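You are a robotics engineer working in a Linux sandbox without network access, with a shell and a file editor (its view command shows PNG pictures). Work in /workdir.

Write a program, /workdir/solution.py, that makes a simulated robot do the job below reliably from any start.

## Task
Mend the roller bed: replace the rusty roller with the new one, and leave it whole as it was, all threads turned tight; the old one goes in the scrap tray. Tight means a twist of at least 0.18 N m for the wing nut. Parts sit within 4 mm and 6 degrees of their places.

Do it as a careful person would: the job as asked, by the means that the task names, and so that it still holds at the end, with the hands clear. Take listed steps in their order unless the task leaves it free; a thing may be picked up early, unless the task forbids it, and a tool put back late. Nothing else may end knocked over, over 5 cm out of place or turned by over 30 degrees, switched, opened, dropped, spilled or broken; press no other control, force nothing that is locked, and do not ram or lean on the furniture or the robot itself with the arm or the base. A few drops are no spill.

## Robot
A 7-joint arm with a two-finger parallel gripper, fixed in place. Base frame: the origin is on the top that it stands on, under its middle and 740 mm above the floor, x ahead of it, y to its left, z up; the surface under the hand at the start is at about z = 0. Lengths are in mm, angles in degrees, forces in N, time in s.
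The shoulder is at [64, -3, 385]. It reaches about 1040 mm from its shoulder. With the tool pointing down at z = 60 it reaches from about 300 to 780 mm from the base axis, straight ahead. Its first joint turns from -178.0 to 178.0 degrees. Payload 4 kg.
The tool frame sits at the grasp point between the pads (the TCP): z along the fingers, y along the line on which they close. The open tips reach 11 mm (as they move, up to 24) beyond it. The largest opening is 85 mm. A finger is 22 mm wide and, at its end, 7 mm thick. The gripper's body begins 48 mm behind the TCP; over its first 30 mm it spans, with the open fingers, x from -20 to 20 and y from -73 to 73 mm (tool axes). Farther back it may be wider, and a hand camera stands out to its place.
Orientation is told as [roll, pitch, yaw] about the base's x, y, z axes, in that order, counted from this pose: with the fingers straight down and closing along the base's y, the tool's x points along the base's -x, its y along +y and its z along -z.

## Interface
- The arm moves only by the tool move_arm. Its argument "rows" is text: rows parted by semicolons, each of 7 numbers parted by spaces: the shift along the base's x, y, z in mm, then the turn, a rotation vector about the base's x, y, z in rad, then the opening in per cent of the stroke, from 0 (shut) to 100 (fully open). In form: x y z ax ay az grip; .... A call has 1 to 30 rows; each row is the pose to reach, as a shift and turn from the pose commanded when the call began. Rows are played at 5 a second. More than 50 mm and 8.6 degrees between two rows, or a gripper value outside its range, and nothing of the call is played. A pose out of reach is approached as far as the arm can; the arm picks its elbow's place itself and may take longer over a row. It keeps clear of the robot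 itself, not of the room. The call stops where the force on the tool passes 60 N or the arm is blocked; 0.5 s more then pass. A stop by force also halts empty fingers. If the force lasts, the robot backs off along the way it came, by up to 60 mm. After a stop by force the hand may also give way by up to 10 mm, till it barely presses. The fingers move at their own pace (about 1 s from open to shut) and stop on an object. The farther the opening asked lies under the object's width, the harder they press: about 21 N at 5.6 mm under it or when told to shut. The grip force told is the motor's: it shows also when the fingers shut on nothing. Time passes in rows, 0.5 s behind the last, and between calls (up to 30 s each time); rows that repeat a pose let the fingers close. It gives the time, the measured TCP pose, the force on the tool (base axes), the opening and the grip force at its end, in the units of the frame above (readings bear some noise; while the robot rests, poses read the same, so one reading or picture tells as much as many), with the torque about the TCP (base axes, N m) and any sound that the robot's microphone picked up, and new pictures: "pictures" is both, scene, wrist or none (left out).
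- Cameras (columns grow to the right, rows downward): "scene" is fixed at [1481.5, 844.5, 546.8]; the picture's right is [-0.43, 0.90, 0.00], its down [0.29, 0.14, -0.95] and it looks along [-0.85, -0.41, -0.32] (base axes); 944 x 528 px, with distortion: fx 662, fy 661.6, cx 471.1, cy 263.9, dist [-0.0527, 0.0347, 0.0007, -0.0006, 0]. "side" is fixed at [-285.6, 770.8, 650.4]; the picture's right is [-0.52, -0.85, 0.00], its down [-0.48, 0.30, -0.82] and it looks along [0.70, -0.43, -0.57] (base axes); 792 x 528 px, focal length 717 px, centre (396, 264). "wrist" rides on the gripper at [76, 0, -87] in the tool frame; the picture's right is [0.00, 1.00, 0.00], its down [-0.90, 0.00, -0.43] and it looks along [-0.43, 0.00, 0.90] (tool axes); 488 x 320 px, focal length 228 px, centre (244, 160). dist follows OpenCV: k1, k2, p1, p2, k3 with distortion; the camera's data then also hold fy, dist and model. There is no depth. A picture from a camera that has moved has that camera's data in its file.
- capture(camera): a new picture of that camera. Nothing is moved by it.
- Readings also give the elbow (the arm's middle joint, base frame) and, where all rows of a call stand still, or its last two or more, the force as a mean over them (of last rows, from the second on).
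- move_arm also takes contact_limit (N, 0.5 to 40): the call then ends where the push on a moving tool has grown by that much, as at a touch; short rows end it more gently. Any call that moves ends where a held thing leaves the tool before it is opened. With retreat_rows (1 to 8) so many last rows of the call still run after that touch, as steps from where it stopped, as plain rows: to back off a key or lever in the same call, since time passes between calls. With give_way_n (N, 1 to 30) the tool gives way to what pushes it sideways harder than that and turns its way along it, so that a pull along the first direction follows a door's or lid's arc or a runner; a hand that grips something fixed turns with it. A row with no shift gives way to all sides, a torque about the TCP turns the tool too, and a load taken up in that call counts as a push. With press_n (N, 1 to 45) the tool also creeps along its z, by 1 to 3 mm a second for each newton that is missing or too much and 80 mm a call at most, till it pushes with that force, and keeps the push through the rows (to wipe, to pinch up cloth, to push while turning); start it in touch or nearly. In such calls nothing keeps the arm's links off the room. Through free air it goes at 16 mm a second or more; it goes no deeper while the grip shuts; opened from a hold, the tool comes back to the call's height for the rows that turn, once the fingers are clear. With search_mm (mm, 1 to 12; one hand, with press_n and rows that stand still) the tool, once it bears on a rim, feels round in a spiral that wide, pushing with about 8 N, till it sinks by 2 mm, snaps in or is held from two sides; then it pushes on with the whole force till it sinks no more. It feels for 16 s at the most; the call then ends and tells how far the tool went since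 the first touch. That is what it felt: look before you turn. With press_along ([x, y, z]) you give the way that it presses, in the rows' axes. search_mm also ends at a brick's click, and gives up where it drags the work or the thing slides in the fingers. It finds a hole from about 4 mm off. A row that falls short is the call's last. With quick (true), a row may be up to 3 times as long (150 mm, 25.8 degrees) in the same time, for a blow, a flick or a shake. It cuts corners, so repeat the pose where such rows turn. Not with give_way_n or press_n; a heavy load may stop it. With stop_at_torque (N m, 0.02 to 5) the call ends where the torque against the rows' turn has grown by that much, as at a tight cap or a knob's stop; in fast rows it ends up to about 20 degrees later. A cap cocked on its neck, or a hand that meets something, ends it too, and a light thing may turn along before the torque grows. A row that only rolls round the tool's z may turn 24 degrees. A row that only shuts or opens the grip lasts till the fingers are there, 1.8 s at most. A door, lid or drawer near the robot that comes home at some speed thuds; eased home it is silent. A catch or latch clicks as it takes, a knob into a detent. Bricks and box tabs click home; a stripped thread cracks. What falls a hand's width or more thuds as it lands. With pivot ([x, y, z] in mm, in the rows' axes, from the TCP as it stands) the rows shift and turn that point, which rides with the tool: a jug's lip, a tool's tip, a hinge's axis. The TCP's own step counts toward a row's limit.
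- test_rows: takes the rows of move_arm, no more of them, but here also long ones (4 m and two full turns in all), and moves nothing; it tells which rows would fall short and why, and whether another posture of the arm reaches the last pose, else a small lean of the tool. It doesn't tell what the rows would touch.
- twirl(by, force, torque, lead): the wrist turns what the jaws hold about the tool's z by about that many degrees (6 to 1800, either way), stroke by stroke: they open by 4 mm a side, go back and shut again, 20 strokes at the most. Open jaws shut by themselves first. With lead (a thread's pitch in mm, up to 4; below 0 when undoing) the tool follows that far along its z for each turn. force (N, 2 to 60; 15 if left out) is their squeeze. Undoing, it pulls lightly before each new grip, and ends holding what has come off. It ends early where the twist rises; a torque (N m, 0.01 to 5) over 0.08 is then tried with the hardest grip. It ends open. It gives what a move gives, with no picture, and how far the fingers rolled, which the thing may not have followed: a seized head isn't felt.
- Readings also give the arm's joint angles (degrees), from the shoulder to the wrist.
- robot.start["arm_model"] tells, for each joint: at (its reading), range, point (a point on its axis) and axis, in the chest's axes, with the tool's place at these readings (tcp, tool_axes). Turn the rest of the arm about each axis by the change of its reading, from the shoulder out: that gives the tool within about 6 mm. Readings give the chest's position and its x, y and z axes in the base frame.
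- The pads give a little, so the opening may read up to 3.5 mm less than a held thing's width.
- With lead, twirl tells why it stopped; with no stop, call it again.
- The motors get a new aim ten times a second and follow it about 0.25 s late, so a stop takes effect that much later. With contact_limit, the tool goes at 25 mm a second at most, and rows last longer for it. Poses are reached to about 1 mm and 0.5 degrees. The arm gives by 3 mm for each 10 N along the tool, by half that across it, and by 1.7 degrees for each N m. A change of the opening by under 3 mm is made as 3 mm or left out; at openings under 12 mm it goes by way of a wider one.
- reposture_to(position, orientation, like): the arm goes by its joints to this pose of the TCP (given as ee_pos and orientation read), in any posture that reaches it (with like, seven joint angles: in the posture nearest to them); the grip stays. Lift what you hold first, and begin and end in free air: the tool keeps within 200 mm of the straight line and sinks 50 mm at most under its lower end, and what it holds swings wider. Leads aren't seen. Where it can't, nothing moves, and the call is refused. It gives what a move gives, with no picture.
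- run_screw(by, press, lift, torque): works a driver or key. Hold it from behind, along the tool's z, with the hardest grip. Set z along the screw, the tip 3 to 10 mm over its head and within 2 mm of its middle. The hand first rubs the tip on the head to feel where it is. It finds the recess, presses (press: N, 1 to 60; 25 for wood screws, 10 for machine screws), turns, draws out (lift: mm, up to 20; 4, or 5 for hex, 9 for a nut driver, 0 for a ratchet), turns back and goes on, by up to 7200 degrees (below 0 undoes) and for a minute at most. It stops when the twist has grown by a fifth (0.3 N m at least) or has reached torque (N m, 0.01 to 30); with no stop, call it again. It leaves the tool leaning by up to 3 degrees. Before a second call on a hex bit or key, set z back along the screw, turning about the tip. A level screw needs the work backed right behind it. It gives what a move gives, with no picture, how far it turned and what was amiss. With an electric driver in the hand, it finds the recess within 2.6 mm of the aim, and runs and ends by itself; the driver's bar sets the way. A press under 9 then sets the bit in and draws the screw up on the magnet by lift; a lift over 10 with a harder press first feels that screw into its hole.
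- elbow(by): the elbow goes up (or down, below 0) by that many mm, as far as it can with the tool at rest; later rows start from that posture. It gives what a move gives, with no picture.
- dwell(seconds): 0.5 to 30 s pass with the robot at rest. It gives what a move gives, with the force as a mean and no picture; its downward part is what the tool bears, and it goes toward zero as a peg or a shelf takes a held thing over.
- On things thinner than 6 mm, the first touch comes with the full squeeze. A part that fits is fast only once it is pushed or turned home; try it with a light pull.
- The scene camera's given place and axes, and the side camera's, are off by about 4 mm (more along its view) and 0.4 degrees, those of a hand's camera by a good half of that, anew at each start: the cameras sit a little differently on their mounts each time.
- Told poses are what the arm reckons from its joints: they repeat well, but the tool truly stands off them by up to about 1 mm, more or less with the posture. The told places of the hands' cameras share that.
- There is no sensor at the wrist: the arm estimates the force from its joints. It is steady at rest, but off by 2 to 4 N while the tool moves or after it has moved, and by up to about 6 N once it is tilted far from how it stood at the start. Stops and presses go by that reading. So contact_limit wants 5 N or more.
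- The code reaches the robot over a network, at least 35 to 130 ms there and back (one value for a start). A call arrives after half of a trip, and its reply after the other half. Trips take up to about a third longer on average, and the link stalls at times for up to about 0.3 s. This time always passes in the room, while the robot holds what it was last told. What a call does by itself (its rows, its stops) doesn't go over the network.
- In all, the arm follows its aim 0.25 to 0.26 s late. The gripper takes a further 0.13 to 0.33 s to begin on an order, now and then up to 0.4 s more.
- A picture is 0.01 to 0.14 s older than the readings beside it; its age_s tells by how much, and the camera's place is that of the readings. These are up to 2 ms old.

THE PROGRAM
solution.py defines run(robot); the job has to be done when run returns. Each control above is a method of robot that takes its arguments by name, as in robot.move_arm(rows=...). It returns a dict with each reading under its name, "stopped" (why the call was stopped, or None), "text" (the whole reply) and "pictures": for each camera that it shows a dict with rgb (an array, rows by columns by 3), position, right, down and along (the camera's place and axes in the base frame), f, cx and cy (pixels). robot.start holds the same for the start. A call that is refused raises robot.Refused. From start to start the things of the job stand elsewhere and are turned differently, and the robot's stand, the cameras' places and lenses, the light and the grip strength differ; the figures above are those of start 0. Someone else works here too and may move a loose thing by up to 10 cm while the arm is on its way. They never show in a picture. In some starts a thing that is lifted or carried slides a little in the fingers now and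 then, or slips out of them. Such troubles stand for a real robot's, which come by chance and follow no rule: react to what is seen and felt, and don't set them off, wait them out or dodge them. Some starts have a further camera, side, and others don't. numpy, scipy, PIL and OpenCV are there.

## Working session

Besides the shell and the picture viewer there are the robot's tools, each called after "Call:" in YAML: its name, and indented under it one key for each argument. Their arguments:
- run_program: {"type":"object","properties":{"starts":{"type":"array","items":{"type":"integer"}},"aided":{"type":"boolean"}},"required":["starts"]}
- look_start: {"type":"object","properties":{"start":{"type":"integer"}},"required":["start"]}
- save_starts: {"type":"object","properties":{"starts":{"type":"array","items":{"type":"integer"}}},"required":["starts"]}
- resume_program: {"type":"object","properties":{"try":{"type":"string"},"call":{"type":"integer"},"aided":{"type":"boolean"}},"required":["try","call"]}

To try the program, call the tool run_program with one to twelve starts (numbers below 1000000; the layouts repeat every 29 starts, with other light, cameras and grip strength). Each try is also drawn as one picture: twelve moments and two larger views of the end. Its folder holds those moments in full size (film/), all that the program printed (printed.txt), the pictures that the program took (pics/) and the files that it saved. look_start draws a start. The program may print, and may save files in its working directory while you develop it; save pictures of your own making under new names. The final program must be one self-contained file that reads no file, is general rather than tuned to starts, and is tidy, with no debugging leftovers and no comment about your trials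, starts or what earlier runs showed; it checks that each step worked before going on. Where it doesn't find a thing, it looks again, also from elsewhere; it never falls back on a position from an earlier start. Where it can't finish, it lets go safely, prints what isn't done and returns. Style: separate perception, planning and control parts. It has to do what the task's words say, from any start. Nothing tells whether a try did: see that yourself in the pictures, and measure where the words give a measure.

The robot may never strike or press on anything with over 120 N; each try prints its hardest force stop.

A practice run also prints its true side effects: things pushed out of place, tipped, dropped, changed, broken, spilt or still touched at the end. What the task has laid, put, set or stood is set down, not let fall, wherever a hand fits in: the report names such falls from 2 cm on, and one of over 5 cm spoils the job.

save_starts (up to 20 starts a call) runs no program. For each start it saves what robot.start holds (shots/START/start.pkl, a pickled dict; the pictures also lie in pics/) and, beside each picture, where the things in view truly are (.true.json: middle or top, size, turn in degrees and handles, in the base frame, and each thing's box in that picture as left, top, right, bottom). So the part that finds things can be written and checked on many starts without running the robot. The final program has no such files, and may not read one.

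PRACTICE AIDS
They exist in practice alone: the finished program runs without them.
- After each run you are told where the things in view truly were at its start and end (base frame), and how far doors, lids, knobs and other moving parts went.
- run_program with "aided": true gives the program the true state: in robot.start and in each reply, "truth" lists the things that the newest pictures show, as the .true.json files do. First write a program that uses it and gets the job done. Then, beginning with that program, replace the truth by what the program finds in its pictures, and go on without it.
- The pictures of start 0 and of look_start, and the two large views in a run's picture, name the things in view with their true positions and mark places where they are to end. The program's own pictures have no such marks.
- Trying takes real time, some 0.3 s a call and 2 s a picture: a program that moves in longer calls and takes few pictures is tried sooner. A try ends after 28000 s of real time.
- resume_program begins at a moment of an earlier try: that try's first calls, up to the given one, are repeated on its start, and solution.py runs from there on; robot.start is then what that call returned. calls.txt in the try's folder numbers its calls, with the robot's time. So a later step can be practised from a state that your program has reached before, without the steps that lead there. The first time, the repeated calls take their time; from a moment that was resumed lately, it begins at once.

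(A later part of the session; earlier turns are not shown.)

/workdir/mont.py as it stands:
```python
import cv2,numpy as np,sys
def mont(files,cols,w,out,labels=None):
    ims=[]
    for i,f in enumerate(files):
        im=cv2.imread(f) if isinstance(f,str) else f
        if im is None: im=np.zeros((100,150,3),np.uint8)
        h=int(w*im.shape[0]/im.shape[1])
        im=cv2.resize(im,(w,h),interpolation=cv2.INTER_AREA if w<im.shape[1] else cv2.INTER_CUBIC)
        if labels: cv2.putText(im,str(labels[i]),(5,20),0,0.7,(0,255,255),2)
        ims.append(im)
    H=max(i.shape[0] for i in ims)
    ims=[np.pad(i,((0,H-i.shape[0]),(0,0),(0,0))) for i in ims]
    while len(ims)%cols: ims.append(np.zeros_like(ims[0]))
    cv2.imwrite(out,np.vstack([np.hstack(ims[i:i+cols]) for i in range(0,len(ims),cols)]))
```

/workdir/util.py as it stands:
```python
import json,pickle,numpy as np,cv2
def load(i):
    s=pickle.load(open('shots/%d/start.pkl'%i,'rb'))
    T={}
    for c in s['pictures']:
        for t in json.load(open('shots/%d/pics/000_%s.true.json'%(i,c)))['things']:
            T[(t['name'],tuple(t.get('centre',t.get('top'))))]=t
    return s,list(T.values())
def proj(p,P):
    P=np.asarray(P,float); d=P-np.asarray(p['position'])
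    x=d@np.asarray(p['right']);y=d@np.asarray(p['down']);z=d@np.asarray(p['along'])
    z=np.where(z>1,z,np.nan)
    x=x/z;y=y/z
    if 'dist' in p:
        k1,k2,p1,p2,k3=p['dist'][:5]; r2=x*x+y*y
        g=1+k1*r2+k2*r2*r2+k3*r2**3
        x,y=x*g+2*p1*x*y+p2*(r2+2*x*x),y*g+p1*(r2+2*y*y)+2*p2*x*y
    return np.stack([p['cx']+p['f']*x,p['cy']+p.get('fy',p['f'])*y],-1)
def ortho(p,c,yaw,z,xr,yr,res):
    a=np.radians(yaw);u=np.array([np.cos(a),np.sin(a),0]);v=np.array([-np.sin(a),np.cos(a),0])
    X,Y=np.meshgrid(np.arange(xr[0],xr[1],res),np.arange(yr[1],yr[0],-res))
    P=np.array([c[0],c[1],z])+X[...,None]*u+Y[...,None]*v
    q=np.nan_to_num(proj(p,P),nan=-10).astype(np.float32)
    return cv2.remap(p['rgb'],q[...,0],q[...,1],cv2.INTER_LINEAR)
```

View /workdir/v/a.png

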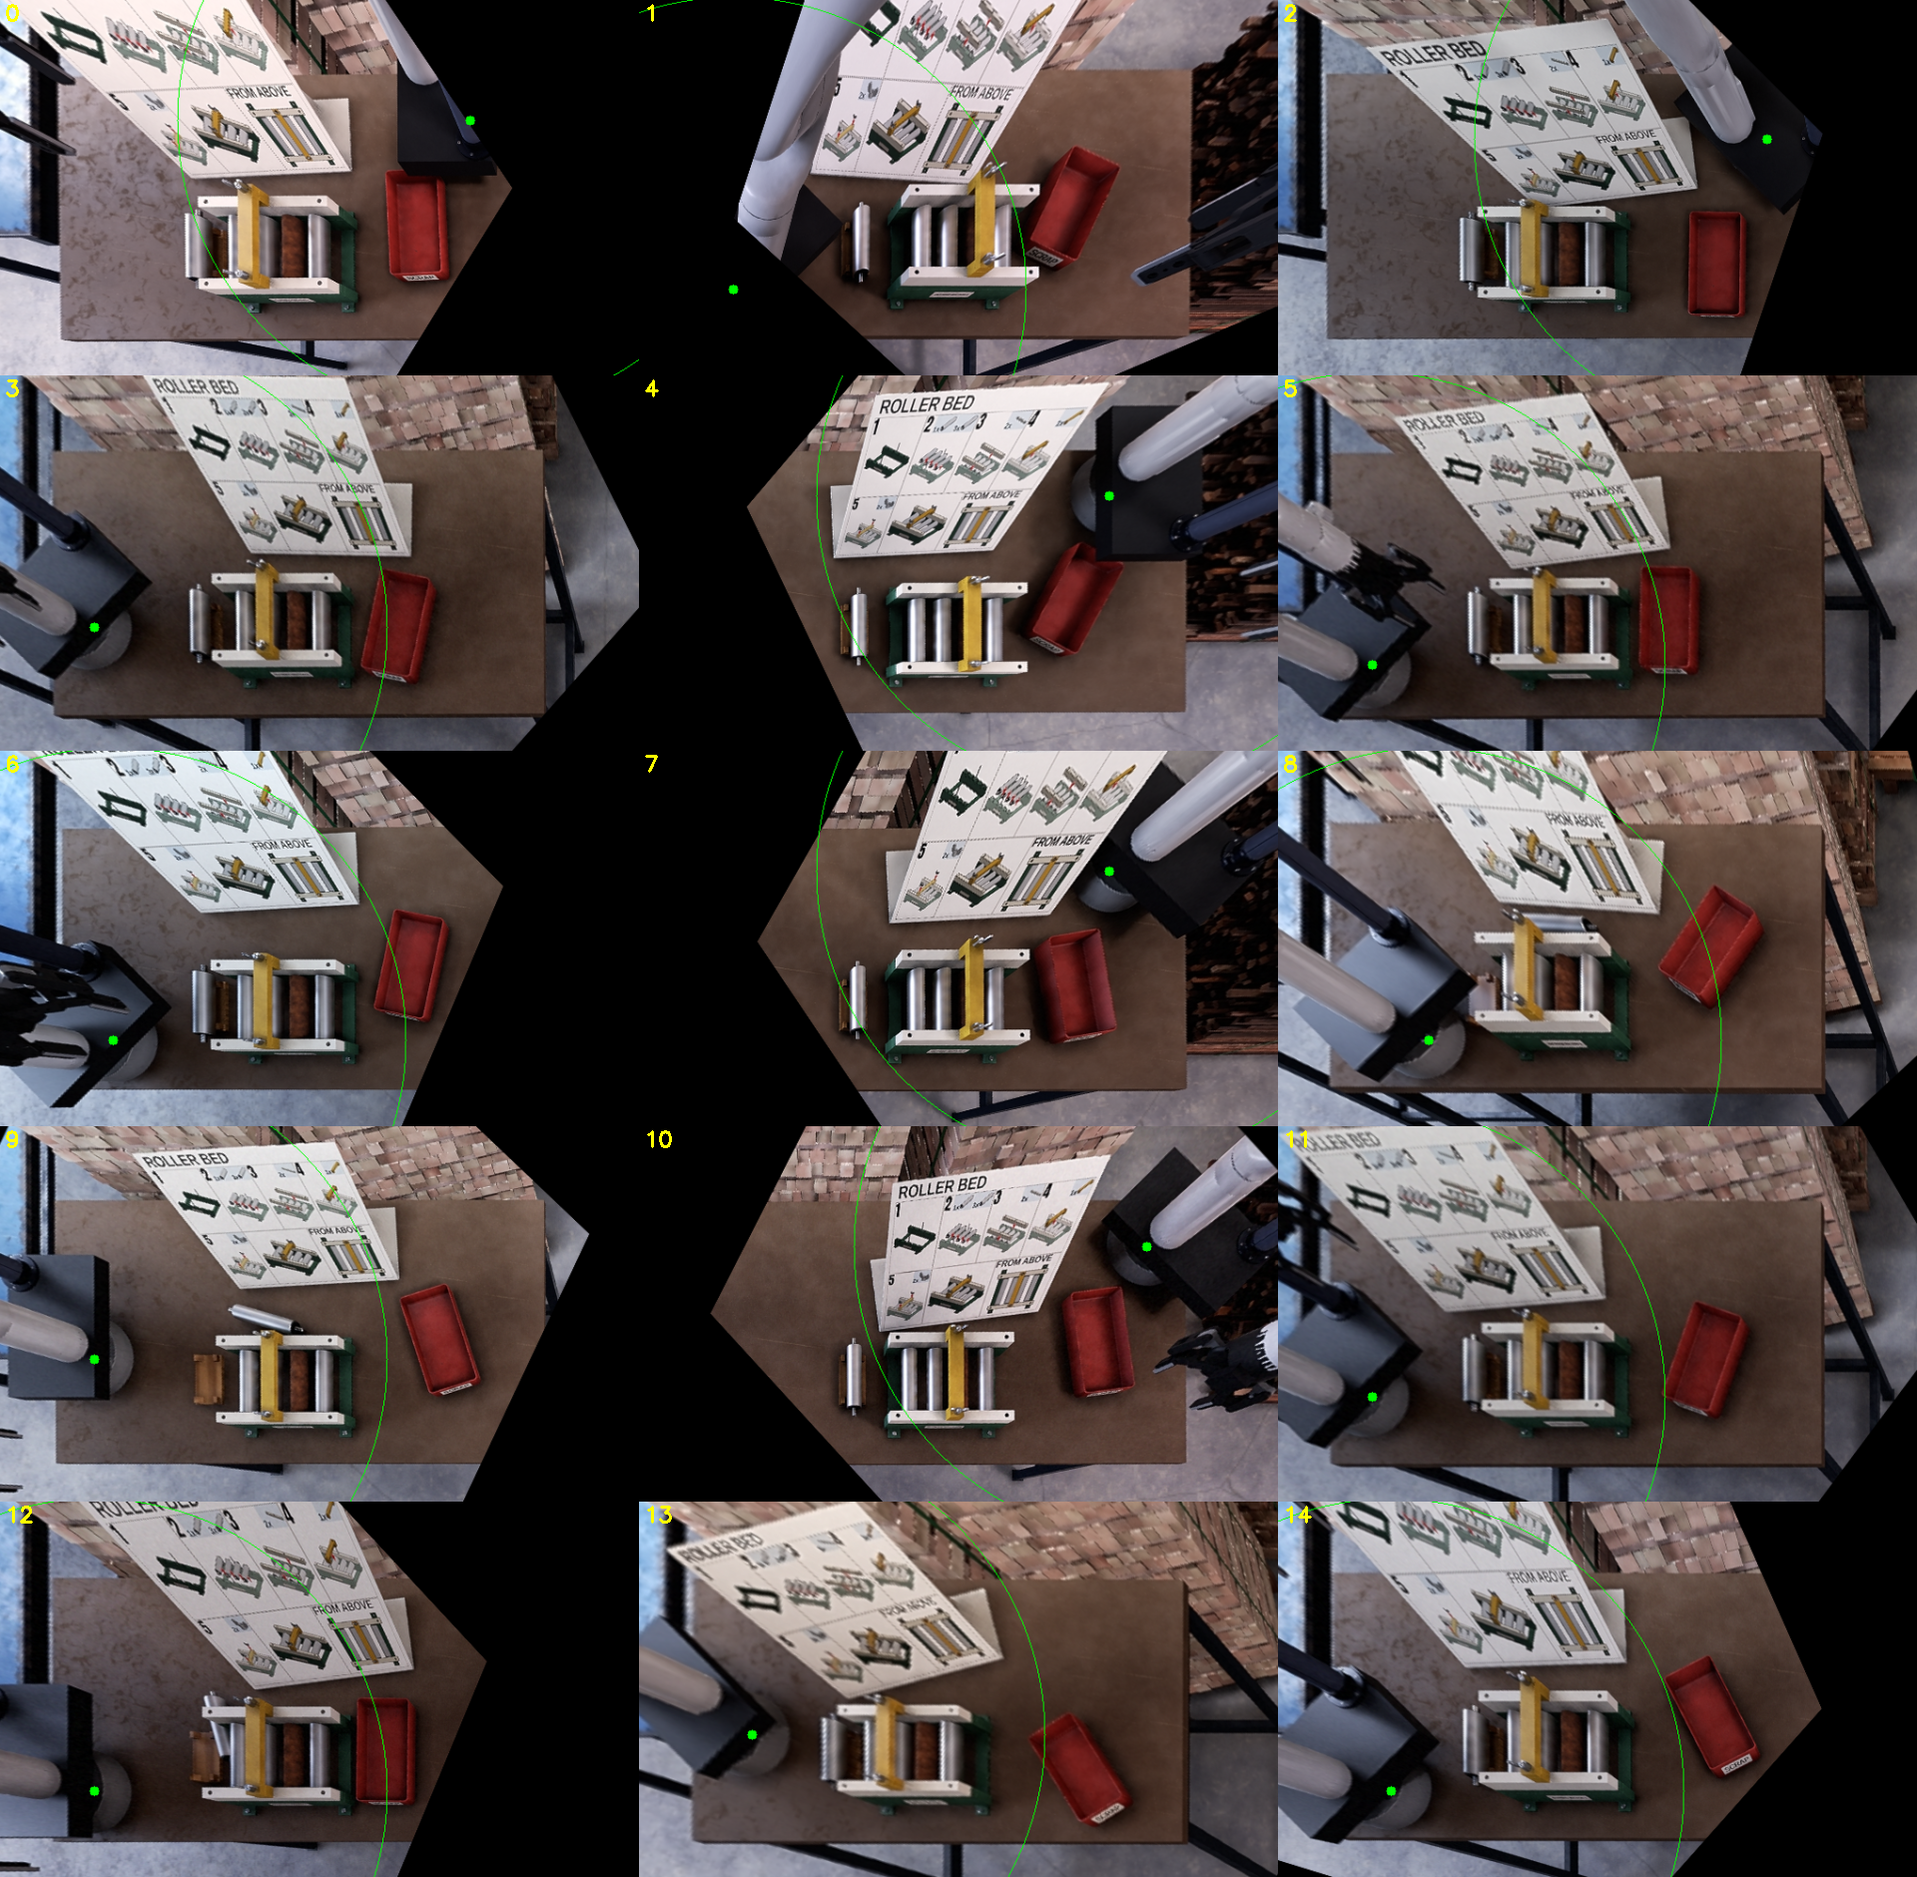

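View /workdir/v/b.png

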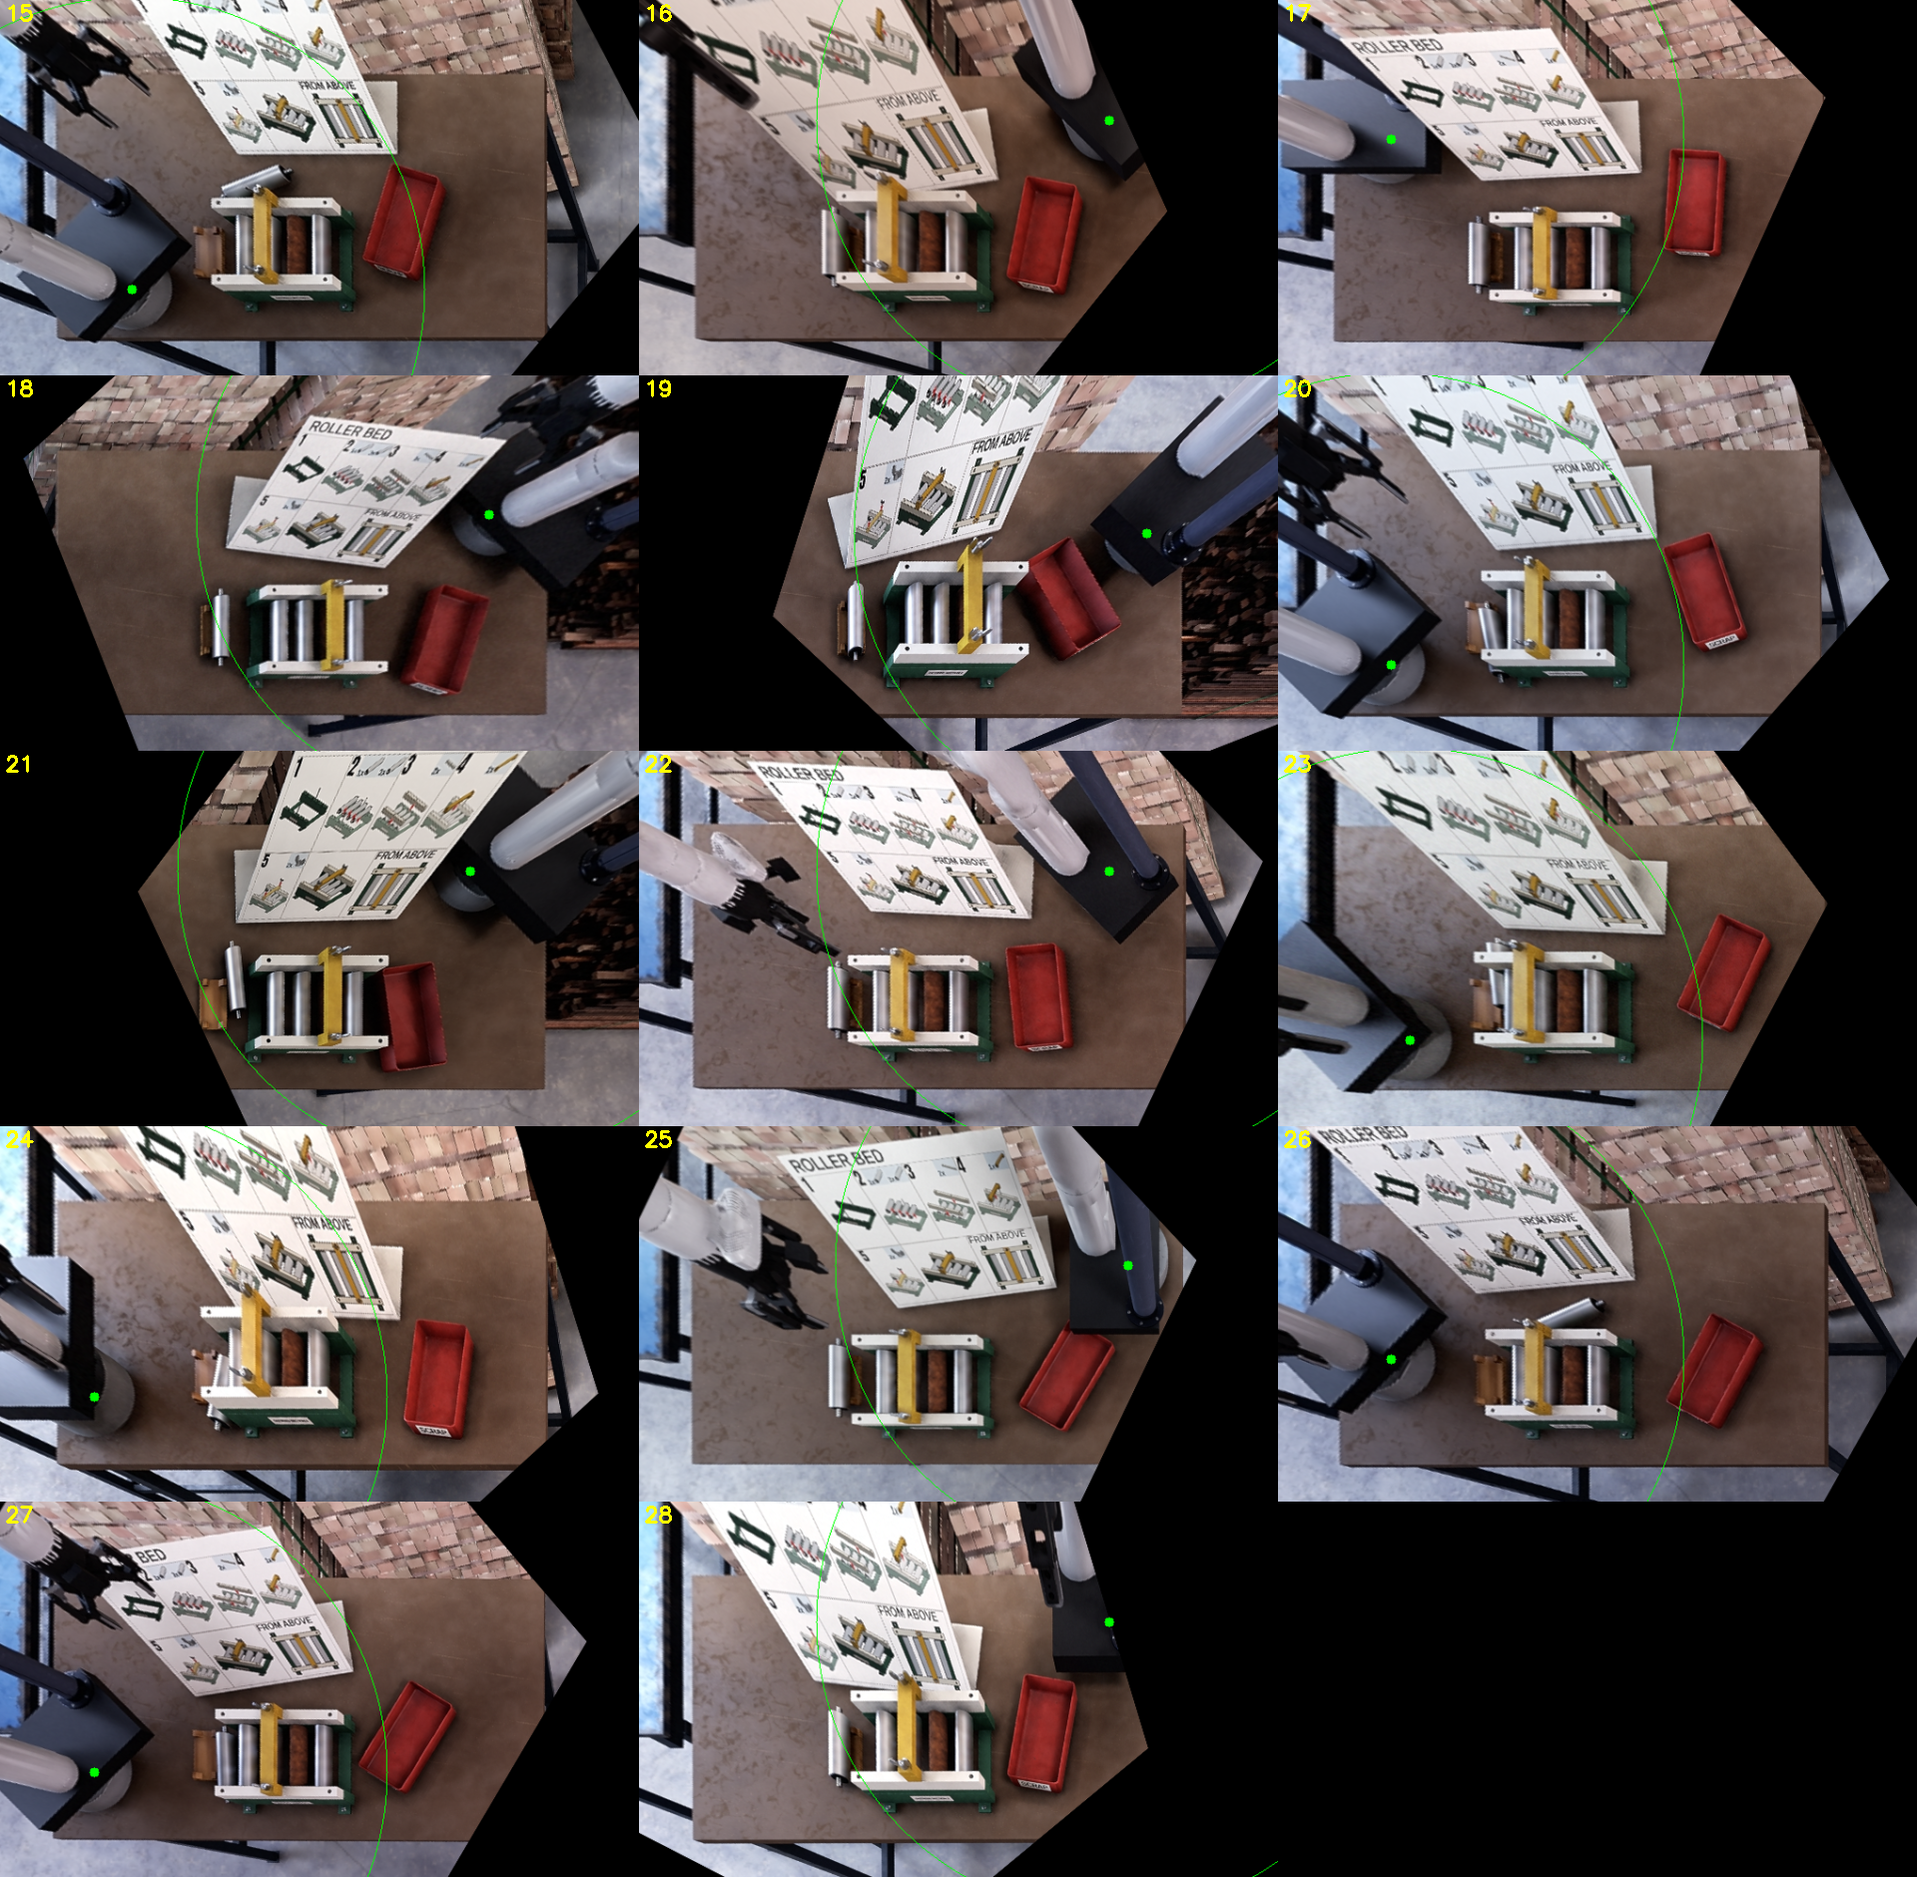

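```bash
cd /workdir
cat > base.py <<'E'
import numpy as np, cv2, pickle
from scipy.spatial.transform import Rotation as Rot
R0=np.diag([-1.,1,-1])
def Rz(a): return Rot.from_euler('z',a,degrees=True).as_matrix()
def down(yaw): return Rz(yaw)@R0
class Arm:
    def __init__(s,robot):
        s.r=robot; s.take(robot.start); s.grip=min(100,s.last['gripper_width']/.85)
    def take(s,o):
        s.last=o; s.p=np.array(o['ee_pos'],float); s.R=Rot.from_euler('xyz',o['orientation'],degrees=True).as_matrix()@R0
        return o
    def log(s,tag=''):
        o=s.last
        print(tag,'t',o['t'],'p',o['ee_pos'],'o',o['orientation'],'F',o['force'],'T',o['wrist_torque'],'w',o['gripper_width'],o['grip_force'],'j7',o['joint angles'][6],'stop',o['stopped'])
    def rows(s,rows,**kw):
        return s.take(s.r.move_arm(rows=';'.join(' '.join('%.4f'%v for v in r) for r in rows),**kw))
    def go(s,p=None,R=None,w=None,step=40,astep=7.5,hold=0,**kw):
        d=np.zeros(3) if p is None else np.array(p,float)-s.p
        a=np.zeros(3) if R is None else Rot.from_matrix(R@s.R.T).as_rotvec()
        if w is not None: s.grip=np.clip(w/.85,0,100)
        n=int(max(1,np.ceil(np.linalg.norm(d)/step),np.ceil(np.degrees(np.linalg.norm(a))/astep)))
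        if n+hold>30:
            s.go(s.p+d/2,Rot.from_rotvec(a/2).as_matrix()@s.R,None,step,astep,**kw)
            return s.go(p,R,None,step,astep,hold,**kw)
        return s.rows([[*(d*min(k,n)/n),*(a*min(k,n)/n),s.grip] for k in range(1,n+1+hold)],**kw)
    def rel(s,d,**kw): return s.go(s.p+np.array(d,float),**kw)
    def shot(s,c='wrist'): return s.r.capture(camera=c)
def truth(o,name):
    t=o['truth']; t=t['things'] if isinstance(t,dict) else t
    return [x for x in t if x['name']==name]
E
cat > e1.py <<'E'
def run(robot):
    a=Arm(robot)
    print(type(robot.start['truth']))
    n=np.array([450,475.,0])
    a.go(n+[0,-95,260],down(0),pictures='wrist'); a.log()
    print(a.last['text'])
    a.go(n+[0,0,165],down(0),pictures='wrist'); a.log()
    a.go(n+[0,0,165],down(90),pictures='wrist'); a.log()
    a.go(n+[0,0,150],down(90),pictures='wrist'); a.log()
    a.go(n+[0,0,165],down(90)); a.log()
    a.go(n+[0,0,165],down(0),w=50); a.log()
    a.go(n+[0,0,138],down(0),contact_limit=8,pictures='wrist'); a.log()
    print(a.last['text'])
    a.go(w=0,hold=2,pictures='wrist'); a.log()
    o=a.take(robot.twirl(by=-360,lead=-1.0)); print(o['text'])
    o=a.shot(); print(o.keys(), truth(o,'wing nut'))
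    o=a.shot('side'); print(truth(o,'wing nut'))
E
cat base.py e1.py > solution.py
```

```text
(no output)
```

Call:
run_program:
  starts: [0]
  aided: true

```text
start 0: the program ran to its end; ended at 64 s after 11 calls; force stops 0; side effects: none; picture: runs/003_start0/film.png
truly, at the start (base frame, mm): roller middle [546.0, 380.0, 47.0], turned 180.0 degrees; roller middle [482.0, 380.0, 47.0], turned 180.0 degrees; new roller middle [683.0, 360.0, 27.0], turned 180.0 degrees; roller middle [354.0, 380.0, 47.0], turned 180.0 degrees; side guide middle [450.0, 475.0, 68.0], turned -180.0 degrees; side guide middle [450.0, 285.0, 68.0], turned -180.0 degrees; gauge bridge middle [450.0, 380.0, 97.0], turned -180.0 degrees; wing nut middle [450.0, 475.0, 123.0], turned -180.0 degrees; wing nut middle [450.0, 285.0, 123.0], turned -180.0 degrees; rusty roller middle [418.0, 380.0, 47.0], turned 180.0 degrees; bed scrap top [128.0, 301.0, 4.0], turned -178.0 degrees; scrap tray middle [128.0, 301.0, 20.0], turned -178.0 degrees; leaflet middle [530.0, 53.0, 133.0], turned -178.0 degrees
truly, at the end (base frame, mm): roller middle [546.0, 380.0, 47.0], turned 180.0 degrees; roller middle [482.0, 380.0, 47.0], turned 180.0 degrees; new roller middle [683.0, 360.0, 27.0], turned 180.0 degrees; roller middle [354.0, 380.0, 47.0], turned 180.0 degrees; side guide middle [450.0, 475.0, 68.0], turned -180.0 degrees; side guide middle [450.0, 285.0, 68.0], turned -180.0 degrees; gauge bridge middle [450.0, 380.0, 97.0], turned -180.0 degrees; wing nut middle [450.0, 475.0, 123.0], turned 150.0 degrees; wing nut middle [450.0, 285.0, 123.0], turned -180.0 degrees; rusty roller middle [418.0, 380.0, 47.0], turned 180.0 degrees; bed scrap top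 [128.0, 301.0, 4.0], turned -178.0 degrees; scrap tray middle [128.0, 301.0, 20.0], turned -178.0 degrees; leaflet middle [530.0, 53.0, 133.0], turned -178.0 degrees
n about the tool's z of: [350.0, -80.0]
chest position: [-0.1, -0.1, 384.9]
chest axes: [[1.0, 0.0, 0.0], [0.0, 1.0, 0.0], [0.0, 0.0, 1.0]]
 t 3.3 p [451.1, 475.0, 166.6] o [0.0, 0.0, 0.0] F [0.2, -0.6, -0.8] T [-0.08, -0.02, -0.08] w 85.1 0.1 j7 131.9 stop None
 t 7.7 p [449.0, 476.0, 164.0] o [-0.2, 0.0, 84.3] F [1.5, -1.1, 0.1] T [0.15, 0.25, 0.09] w 85.1 0.1 j7 175.2 stop None
 t 8.7 p [449.6, 474.8, 161.7] o [0.1, -0.3, 84.7] F [1.1, -0.5, -0.2] T [0.11, 0.43, -0.04] w 85.1 0.1 j7 175.4 stop None
 t 9.4 p [449.7, 474.6, 161.6] o [0.0, -0.3, 84.7] F [1.2, -0.5, -0.1] T [0.11, 0.44, -0.05] w 85.1 0.1 j7 175.3 stop None
 t 12.4 p [449.3, 475.3, 165.0] o [0.1, -0.1, 0.2] F [0.7, -0.8, -0.1] T [0.06, 0.31, 0.14] w 50.4 0.0 j7 90.8 stop None
 t 14.1 p [450.8, 474.7, 137.7] o [0.1, 0.0, 0.1] F [0.6, -0.6, 0.9] T [0.01, 0.29, 0.01] w 50.4 0.1 j7 90.7 stop None
t: 14.1
ee_pos: [450.8, 474.7, 137.7]
orientation: [0.1, 0.0, 0.1]
force: [0.6, -0.6, 0.9]
wrist_torque: [0.01, 0.29, 0.01]
gripper_width: 50.4
grip_force: 0.1
joint angles: [24.5, 88.5, -97.1, 64.9, 91.7, 97.0, 90.7]
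elbow: [448.0, 163.0, 401.9]
joints allow a turn about the tool's z of: [260.0, -80.0]
chest position: [-0.1, -0.1, 384.9]
chest axes: [[1.0, 0.0, 0.0], [0.0, 1.0, 0.0], [0.0, 0.0, 1.0]]
 t 16.1 p [450.5, 474.9, 137.7] o [-0.1, 0.2, -0.2] F [2.2, 1.3, -0.3] T [0.05, 0.35, 0.07] w 16.7 20.9 j7 90.6 stop None
t: 64.1
ee_pos: [450.5, 474.5, 138.5]
orientation: [0.0, -0.1, 143.4]
force: [0.3, -0.1, -0.3]
mean force: [0.43, -0.18, -0.24]
wrist_torque: [-0.11, 0.05, 0.1]
gripper_width: 46.1
grip_force: 0.0
joint angles: [31.9, 64.3, -44.1, 65.3, 43.2, 66.1, -112.2]
elbow: [384.0, 193.0, 571.9]
chest position: [-0.1, -0.1, 384.9]
chest axes: [[1.0, 0.0, 0.0], [0.0, 1.0, 0.0], [0.0, 0.0, 1.0]]
fingers rolled: -95.0
strokes: 4
stopped: it turns too hard, or the strokes slip, at about 0.33 N m
dict_keys(['stopped', 'text', 'taken', 'truth', 'pictures']) [{'name': 'wing nut', 'centre': [450.0, 475.0, 123.0], 'size': [40.0, 17.0, 22.0], 'yaw': 150.0, 'tilt': 0, 'foot_top_z': [112.0, 134.0]}, {'name': 'wing nut', 'centre': [450.0, 285.0, 123.0], 'size': [40.0, 17.0, 22.0], 'yaw': -180.0, 'tilt': 0, 'foot_top_z': [112.0, 134.0]}]
[{'name': 'wing nut', 'centre': [450.0, 475.0, 123.0], 'size': [40.0, 17.0, 22.0], 'yaw': 150.0, 'tilt': 0, 'foot_top_z': [112.0, 134.0]}, {'name': 'wing nut', 'centre': [450.0, 285.0, 123.0], 'size': [40.0, 17.0, 22.0], 'yaw': -180.0, 'tilt': 0, 'foot_top_z': [112.0, 134.0]}]
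```

```bash
cd /workdir; ls runs/003_start0 runs/003_start0/pics; cat runs/003_start0/calls.txt | cut -c1-200; head -20 runs/003_start0/printed.txt; python3 -c "
from mont import *
import glob
f=sorted(glob.glob('runs/003_start0/pics/*wrist.png'))[1:]
mont([f[i] for i in (0,1,2,4,5,6)],2,800,'v/a.png')"
```

```text
runs/003_start0:
calls.txt
film
film.png
pics
printed.txt
solution.py

runs/003_start0/pics:
000_scene.json
000_scene.png
000_side.json
000_side.png
000_wrist.json
000_wrist.png
001_wrist.json
001_wrist.png
002_wrist.json
002_wrist.png
003_wrist.json
003_wrist.png
005_wrist.json
005_wrist.png
008_wrist.json
008_wrist.png
010_wrist.json
010_wrist.png
013_wrist.json
013_wrist.png
014_side.json
014_side.png
1 1.2 s move_arm
2 3.3 s move_arm
3 7.7 s move_arm
4 8.7 s move_arm
5 9.4 s move_arm
6 12.4 s move_arm
7 14.1 s move_arm
8 16.1 s move_arm
9 64.1 s twirl
10 64.2 s capture
11 64.3 s capture
<class 'list'>
 t 1.2 p [450.0, 379.3, 259.8] o [0.0, 0.2, 0.0] F [-0.1, -0.6, 0.3] T [-0.02, 0.16, -0.05] w 85.1 0.1 j7 138.0 stop None
t: 1.2
ee_pos: [450.0, 379.3, 259.8]
orientation: [0.0, 0.2, 0.0]
force: [-0.1, -0.6, 0.3]
wrist_torque: [-0.02, 0.16, -0.05]
gripper_width: 85.1
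grip_force: 0.1
joint angles: [46.1, 38.9, 3.7, 78.1, -2.7, 63.2, 138.0]
elbow: [247.1, 187.1, 712.2]
joints allow a turn about the tool's z of: [350.0, -80.0]
chest position: [-0.1, -0.1, 384.9]
chest axes: [[1.0, 0.0, 0.0], [0.0, 1.0, 0.0], [0.0, 0.0, 1.0]]
 t 3.3 p [451.1, 475.0, 166.6] o [0.0, 0.0, 0.0] F [0.2, -0.6, -0.8] T [-0.08, -0.02, -0.08] w 85.1 0.1 j7 131.9 stop None
 t 7.7 p [449.0, 476.0, 164.0] o [-0.2, 0.0, 84.3] F [1.5, -1.1, 0.1] T [0.15, 0.25, 0.09] w 85.1 0.1 j7 175.2 stop None
 t 8.7 p [449.6, 474.8, 161.7] o [0.1, -0.3, 84.7] F [1.1, -0.5, -0.2] T [0.11, 0.43, -0.04] w 85.1 0.1 j7 175.4 stop None
 t 9.4 p [449.7, 474.6, 161.6] o [0.0, -0.3, 84.7] F [1.2, -0.5, -0.1] T [0.11, 0.44, -0.05] w 85.1 0.1 j7 175.3 stop None
 t 12.4 p [449.3, 475.3, 165.0] o [0.1, -0.1, 0.2] F [0.7, -0.8, -0.1] T [0.06, 0.31, 0.14] w 50.4 0.0 j7 90.8 stop None
 t 14.1 p [450.8, 474.7, 137.7] o [0.1, 0.0, 0.1] F [0.6, -0.6, 0.9] T [0.01, 0.29, 0.01] w 50.4 0.1 j7 90.7 stop None
```

View /workdir/v/a.png

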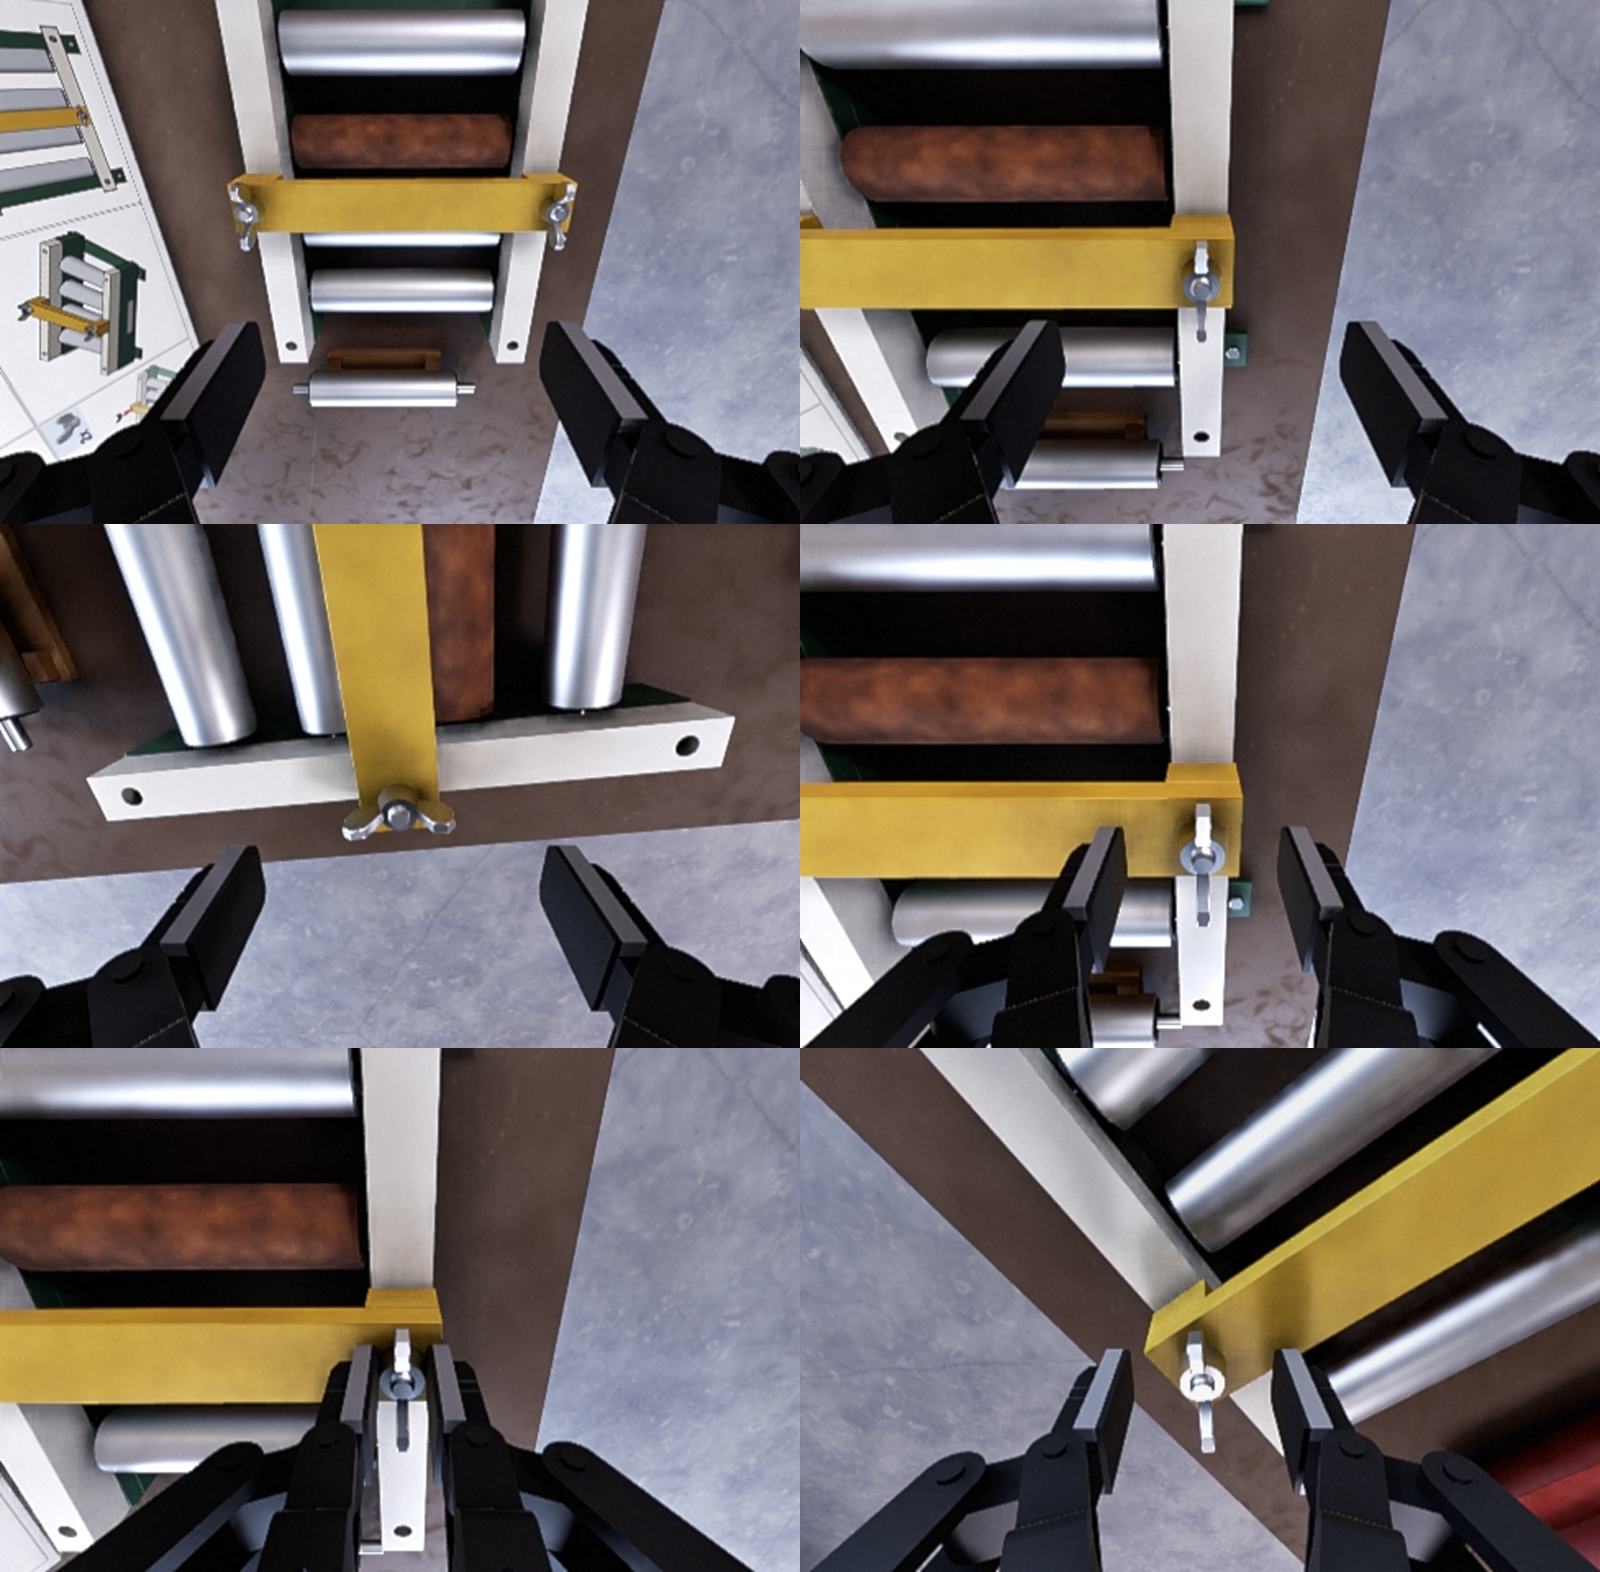

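```bash
cd /workdir; cat > e1.py <<'E'
def roll(a,deg,dz=0,st=22,**kw):
    n=int(np.ceil(abs(deg)/st))
    return a.rows([[0,0,dz*k/n,0,0,np.radians(deg)*k/n,a.grip] for k in range(1,n+1)],**kw)
def nut(a):
    o=a.shot(); print('   nut',[(t['centre'],t['yaw'],t['tilt'],t['foot_top_z']) for t in truth(o,'wing nut')])
def run(robot):
    a=Arm(robot)
    n=np.array([450,475.,0])
    a.go(n+[0,0,200],down(-90),w=50); a.log()
    a.go(n+[0,0,165],down(-180)); a.log()
    a.go(n+[0,0,138],down(-180)); a.go(n+[0,0,138],down(-180)); a.log()
    a.go(w=0,hold=2); a.log()
    for k in range(6):
        roll(a,10,st=5); a.log('u')
    nut(a)
    roll(a,120); a.log('u'); nut(a)
    for k in range(8):
        a.go(w=50,hold=1); roll(a,-180); a.log('back'); 
        a.go(w=0,hold=2); a.log('grip')
        roll(a,180,dz=0.5); a.log('u'); nut(a)
E
cat base.py e1.py > solution.py
```

```text
(no output)
```

Call:
run_program:
  starts: [0]
  aided: true

```text
start 0: the program ran to its end; ended at 97 s after 54 calls; force stops 0; side effects: bed nut1 is still touched; picture: runs/004_start0/film.png
truly, at the start (base frame, mm): roller middle [546.0, 380.0, 47.0], turned 180.0 degrees; roller middle [482.0, 380.0, 47.0], turned 180.0 degrees; new roller middle [683.0, 360.0, 27.0], turned 180.0 degrees; roller middle [354.0, 380.0, 47.0], turned 180.0 degrees; side guide middle [450.0, 475.0, 68.0], turned -180.0 degrees; side guide middle [450.0, 285.0, 68.0], turned -180.0 degrees; gauge bridge middle [450.0, 380.0, 97.0], turned -180.0 degrees; wing nut middle [450.0, 475.0, 123.0], turned -180.0 degrees; wing nut middle [450.0, 285.0, 123.0], turned -180.0 degrees; rusty roller middle [418.0, 380.0, 47.0], turned 180.0 degrees; bed scrap top [128.0, 301.0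, 4.0], turned -178.0 degrees; scrap tray middle [128.0, 301.0, 20.0], turned -178.0 degrees; leaflet middle [530.0, 53.0, 133.0], turned -178.0 degrees
truly, at the end (base frame, mm): roller middle [546.0, 380.0, 47.0], turned 180.0 degrees; roller middle [482.0, 380.0, 47.0], turned 180.0 degrees; new roller middle [683.0, 360.0, 27.0], turned 180.0 degrees; roller middle [354.0, 380.0, 47.0], turned 180.0 degrees; side guide middle [450.0, 475.0, 68.0], turned 180.0 degrees; side guide middle [450.0, 285.0, 68.0], turned -180.0 degrees; gauge bridge middle [450.0, 380.0, 97.0], turned -180.0 degrees; wing nut middle [450.0, 475.0, 129.0], turned -23.0 degrees; wing nut middle [450.0, 285.0, 123.0], turned -180.0 degrees; rusty roller middle [418.0, 380.0, 47.0], turned 180.0 degrees; bed scrap top [128.0, 301.0, 4.0], turned -178.0 degrees; scrap tray middle [128.0, 301.0, 20.0], turned -178.0 degrees; leaflet middle [530.0, 53.0, 133.0], turned -178.0 degrees
0, 0, [112.0, 134.0])]
back t 52.1 p [450.3, 474.1, 139.4] o [-0.1, -0.1, 179.9] F [-0.1, 0.1, 0.2] T [-0.03, 0.11, -0.09] w 50.0 0.1 j7 -25.3 stop None
grip t 54.0 p [449.5, 474.7, 139.3] o [-0.1, -0.2, -180.0] F [-0.2, 0.9, -0.2] T [0.04, 0.07, -0.12] w 16.7 21.1 j7 -25.2 stop None
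u t 57.1 p [450.5, 475.0, 139.8] o [0.1, -0.3, 0.4] F [0.1, 1.1, 0.0] T [0.03, -0.15, -0.01] w 16.7 21.5 j7 102.4 stop None
   nut [([450.0, 475.0, 126.0], -8.0, 0, [115.0, 137.0]), ([450.0, 285.0, 123.0], -180.0, 0, [112.0, 134.0])]
back t 62.2 p [450.0, 474.7, 139.6] o [0.0, -0.2, 179.7] F [0.6, -0.2, -0.2] T [-0.1, 0.16, -0.06] w 50.0 0.2 j7 -25.6 stop None
grip t 64.2 p [449.9, 475.0, 139.0] o [0.0, -0.3, -179.6] F [0.0, -0.4, 0.1] T [-0.06, 0.07, -0.13] w 16.7 20.7 j7 -25.1 stop None
u t 67.4 p [450.3, 475.0, 139.7] o [0.1, -0.1, 0.2] F [1.3, 0.1, 0.1] T [-0.06, 0.23, -0.01] w 15.7 20.4 j7 102.4 stop None
   nut [([450.0, 475.0, 127.0], 158.0, 0, [116.0, 138.0]), ([450.0, 285.0, 123.0], -180.0, 0, [112.0, 134.0])]
back t 72.1 p [449.8, 474.8, 139.4] o [-0.2, -0.3, 179.9] F [0.5, -1.3, -1.1] T [0.12, 0.22, -0.07] w 50.0 0.1 j7 -25.3 stop None
grip t 74.1 p [450.3, 474.7, 139.3] o [-0.2, -0.3, 180.0] F [0.3, -1.4, -0.4] T [0.05, 0.19, -0.04] w 15.7 21.0 j7 -25.2 stop None
u t 77.2 p [449.9, 475.0, 140.2] o [0.0, -0.3, 0.2] F [-2.0, -1.3, 0.1] T [0.17, 0.01, 0.05] w 15.7 20.9 j7 102.0 stop None
   nut [([450.0, 475.0, 127.0], -23.0, 0, [116.0, 138.0]), ([450.0, 285.0, 123.0], -180.0, 0, [112.0, 134.0])]
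back t 82.1 p [450.2, 475.3, 140.1] o [0.1, -0.1, 179.7] F [-0.3, -0.7, -0.6] T [-0.06, 0.04, 0.06] w 50.0 0.1 j7 -25.8 stop None
grip t 84.1 p [450.3, 475.0, 140.7] o [0.1, -0.1, -180.0] F [0.3, 0.5, -0.6] T [-0.14, 0.28, -0.03] w 15.7 20.5 j7 -25.6 stop None
u t 87.2 p [449.8, 475.1, 141.5] o [0.0, -0.2, 0.0] F [-1.5, 0.1, -1.5] T [0.0, 0.23, -0.1] w 15.7 20.5 j7 104.5 stop None
   nut [([450.0, 475.0, 128.0], 157.0, 0, [117.0, 139.0]), ([450.0, 285.0, 123.0], -180.0, 0, [112.0, 134.0])]
back t 92.2 p [450.1, 475.4, 141.4] o [-0.2, -0.2, 179.9] F [-0.2, -0.9, -0.1] T [0.0, -0.02, 0.12] w 50.0 0.0 j7 -24.4 stop None
grip t 94.3 p [449.6, 475.0, 141.2] o [-0.2, -0.2, 179.9] F [0.2, -0.3, 0.1] T [0.09, 0.2, -0.07] w 15.7 20.5 j7 -24.4 stop None
u t 97.3 p [450.6, 474.8, 141.7] o [-0.1, -0.2, 0.0] F [-1.2, 0.1, -0.7] T [0.1, 0.02, -0.03] w 15.7 20.9 j7 103.7 stop None
   nut [([450.0, 475.0, 129.0], -23.0, 0, [118.0, 140.0]), ([450.0, 285.0, 123.0], -180.0, 0, [112.0, 134.0])]
```

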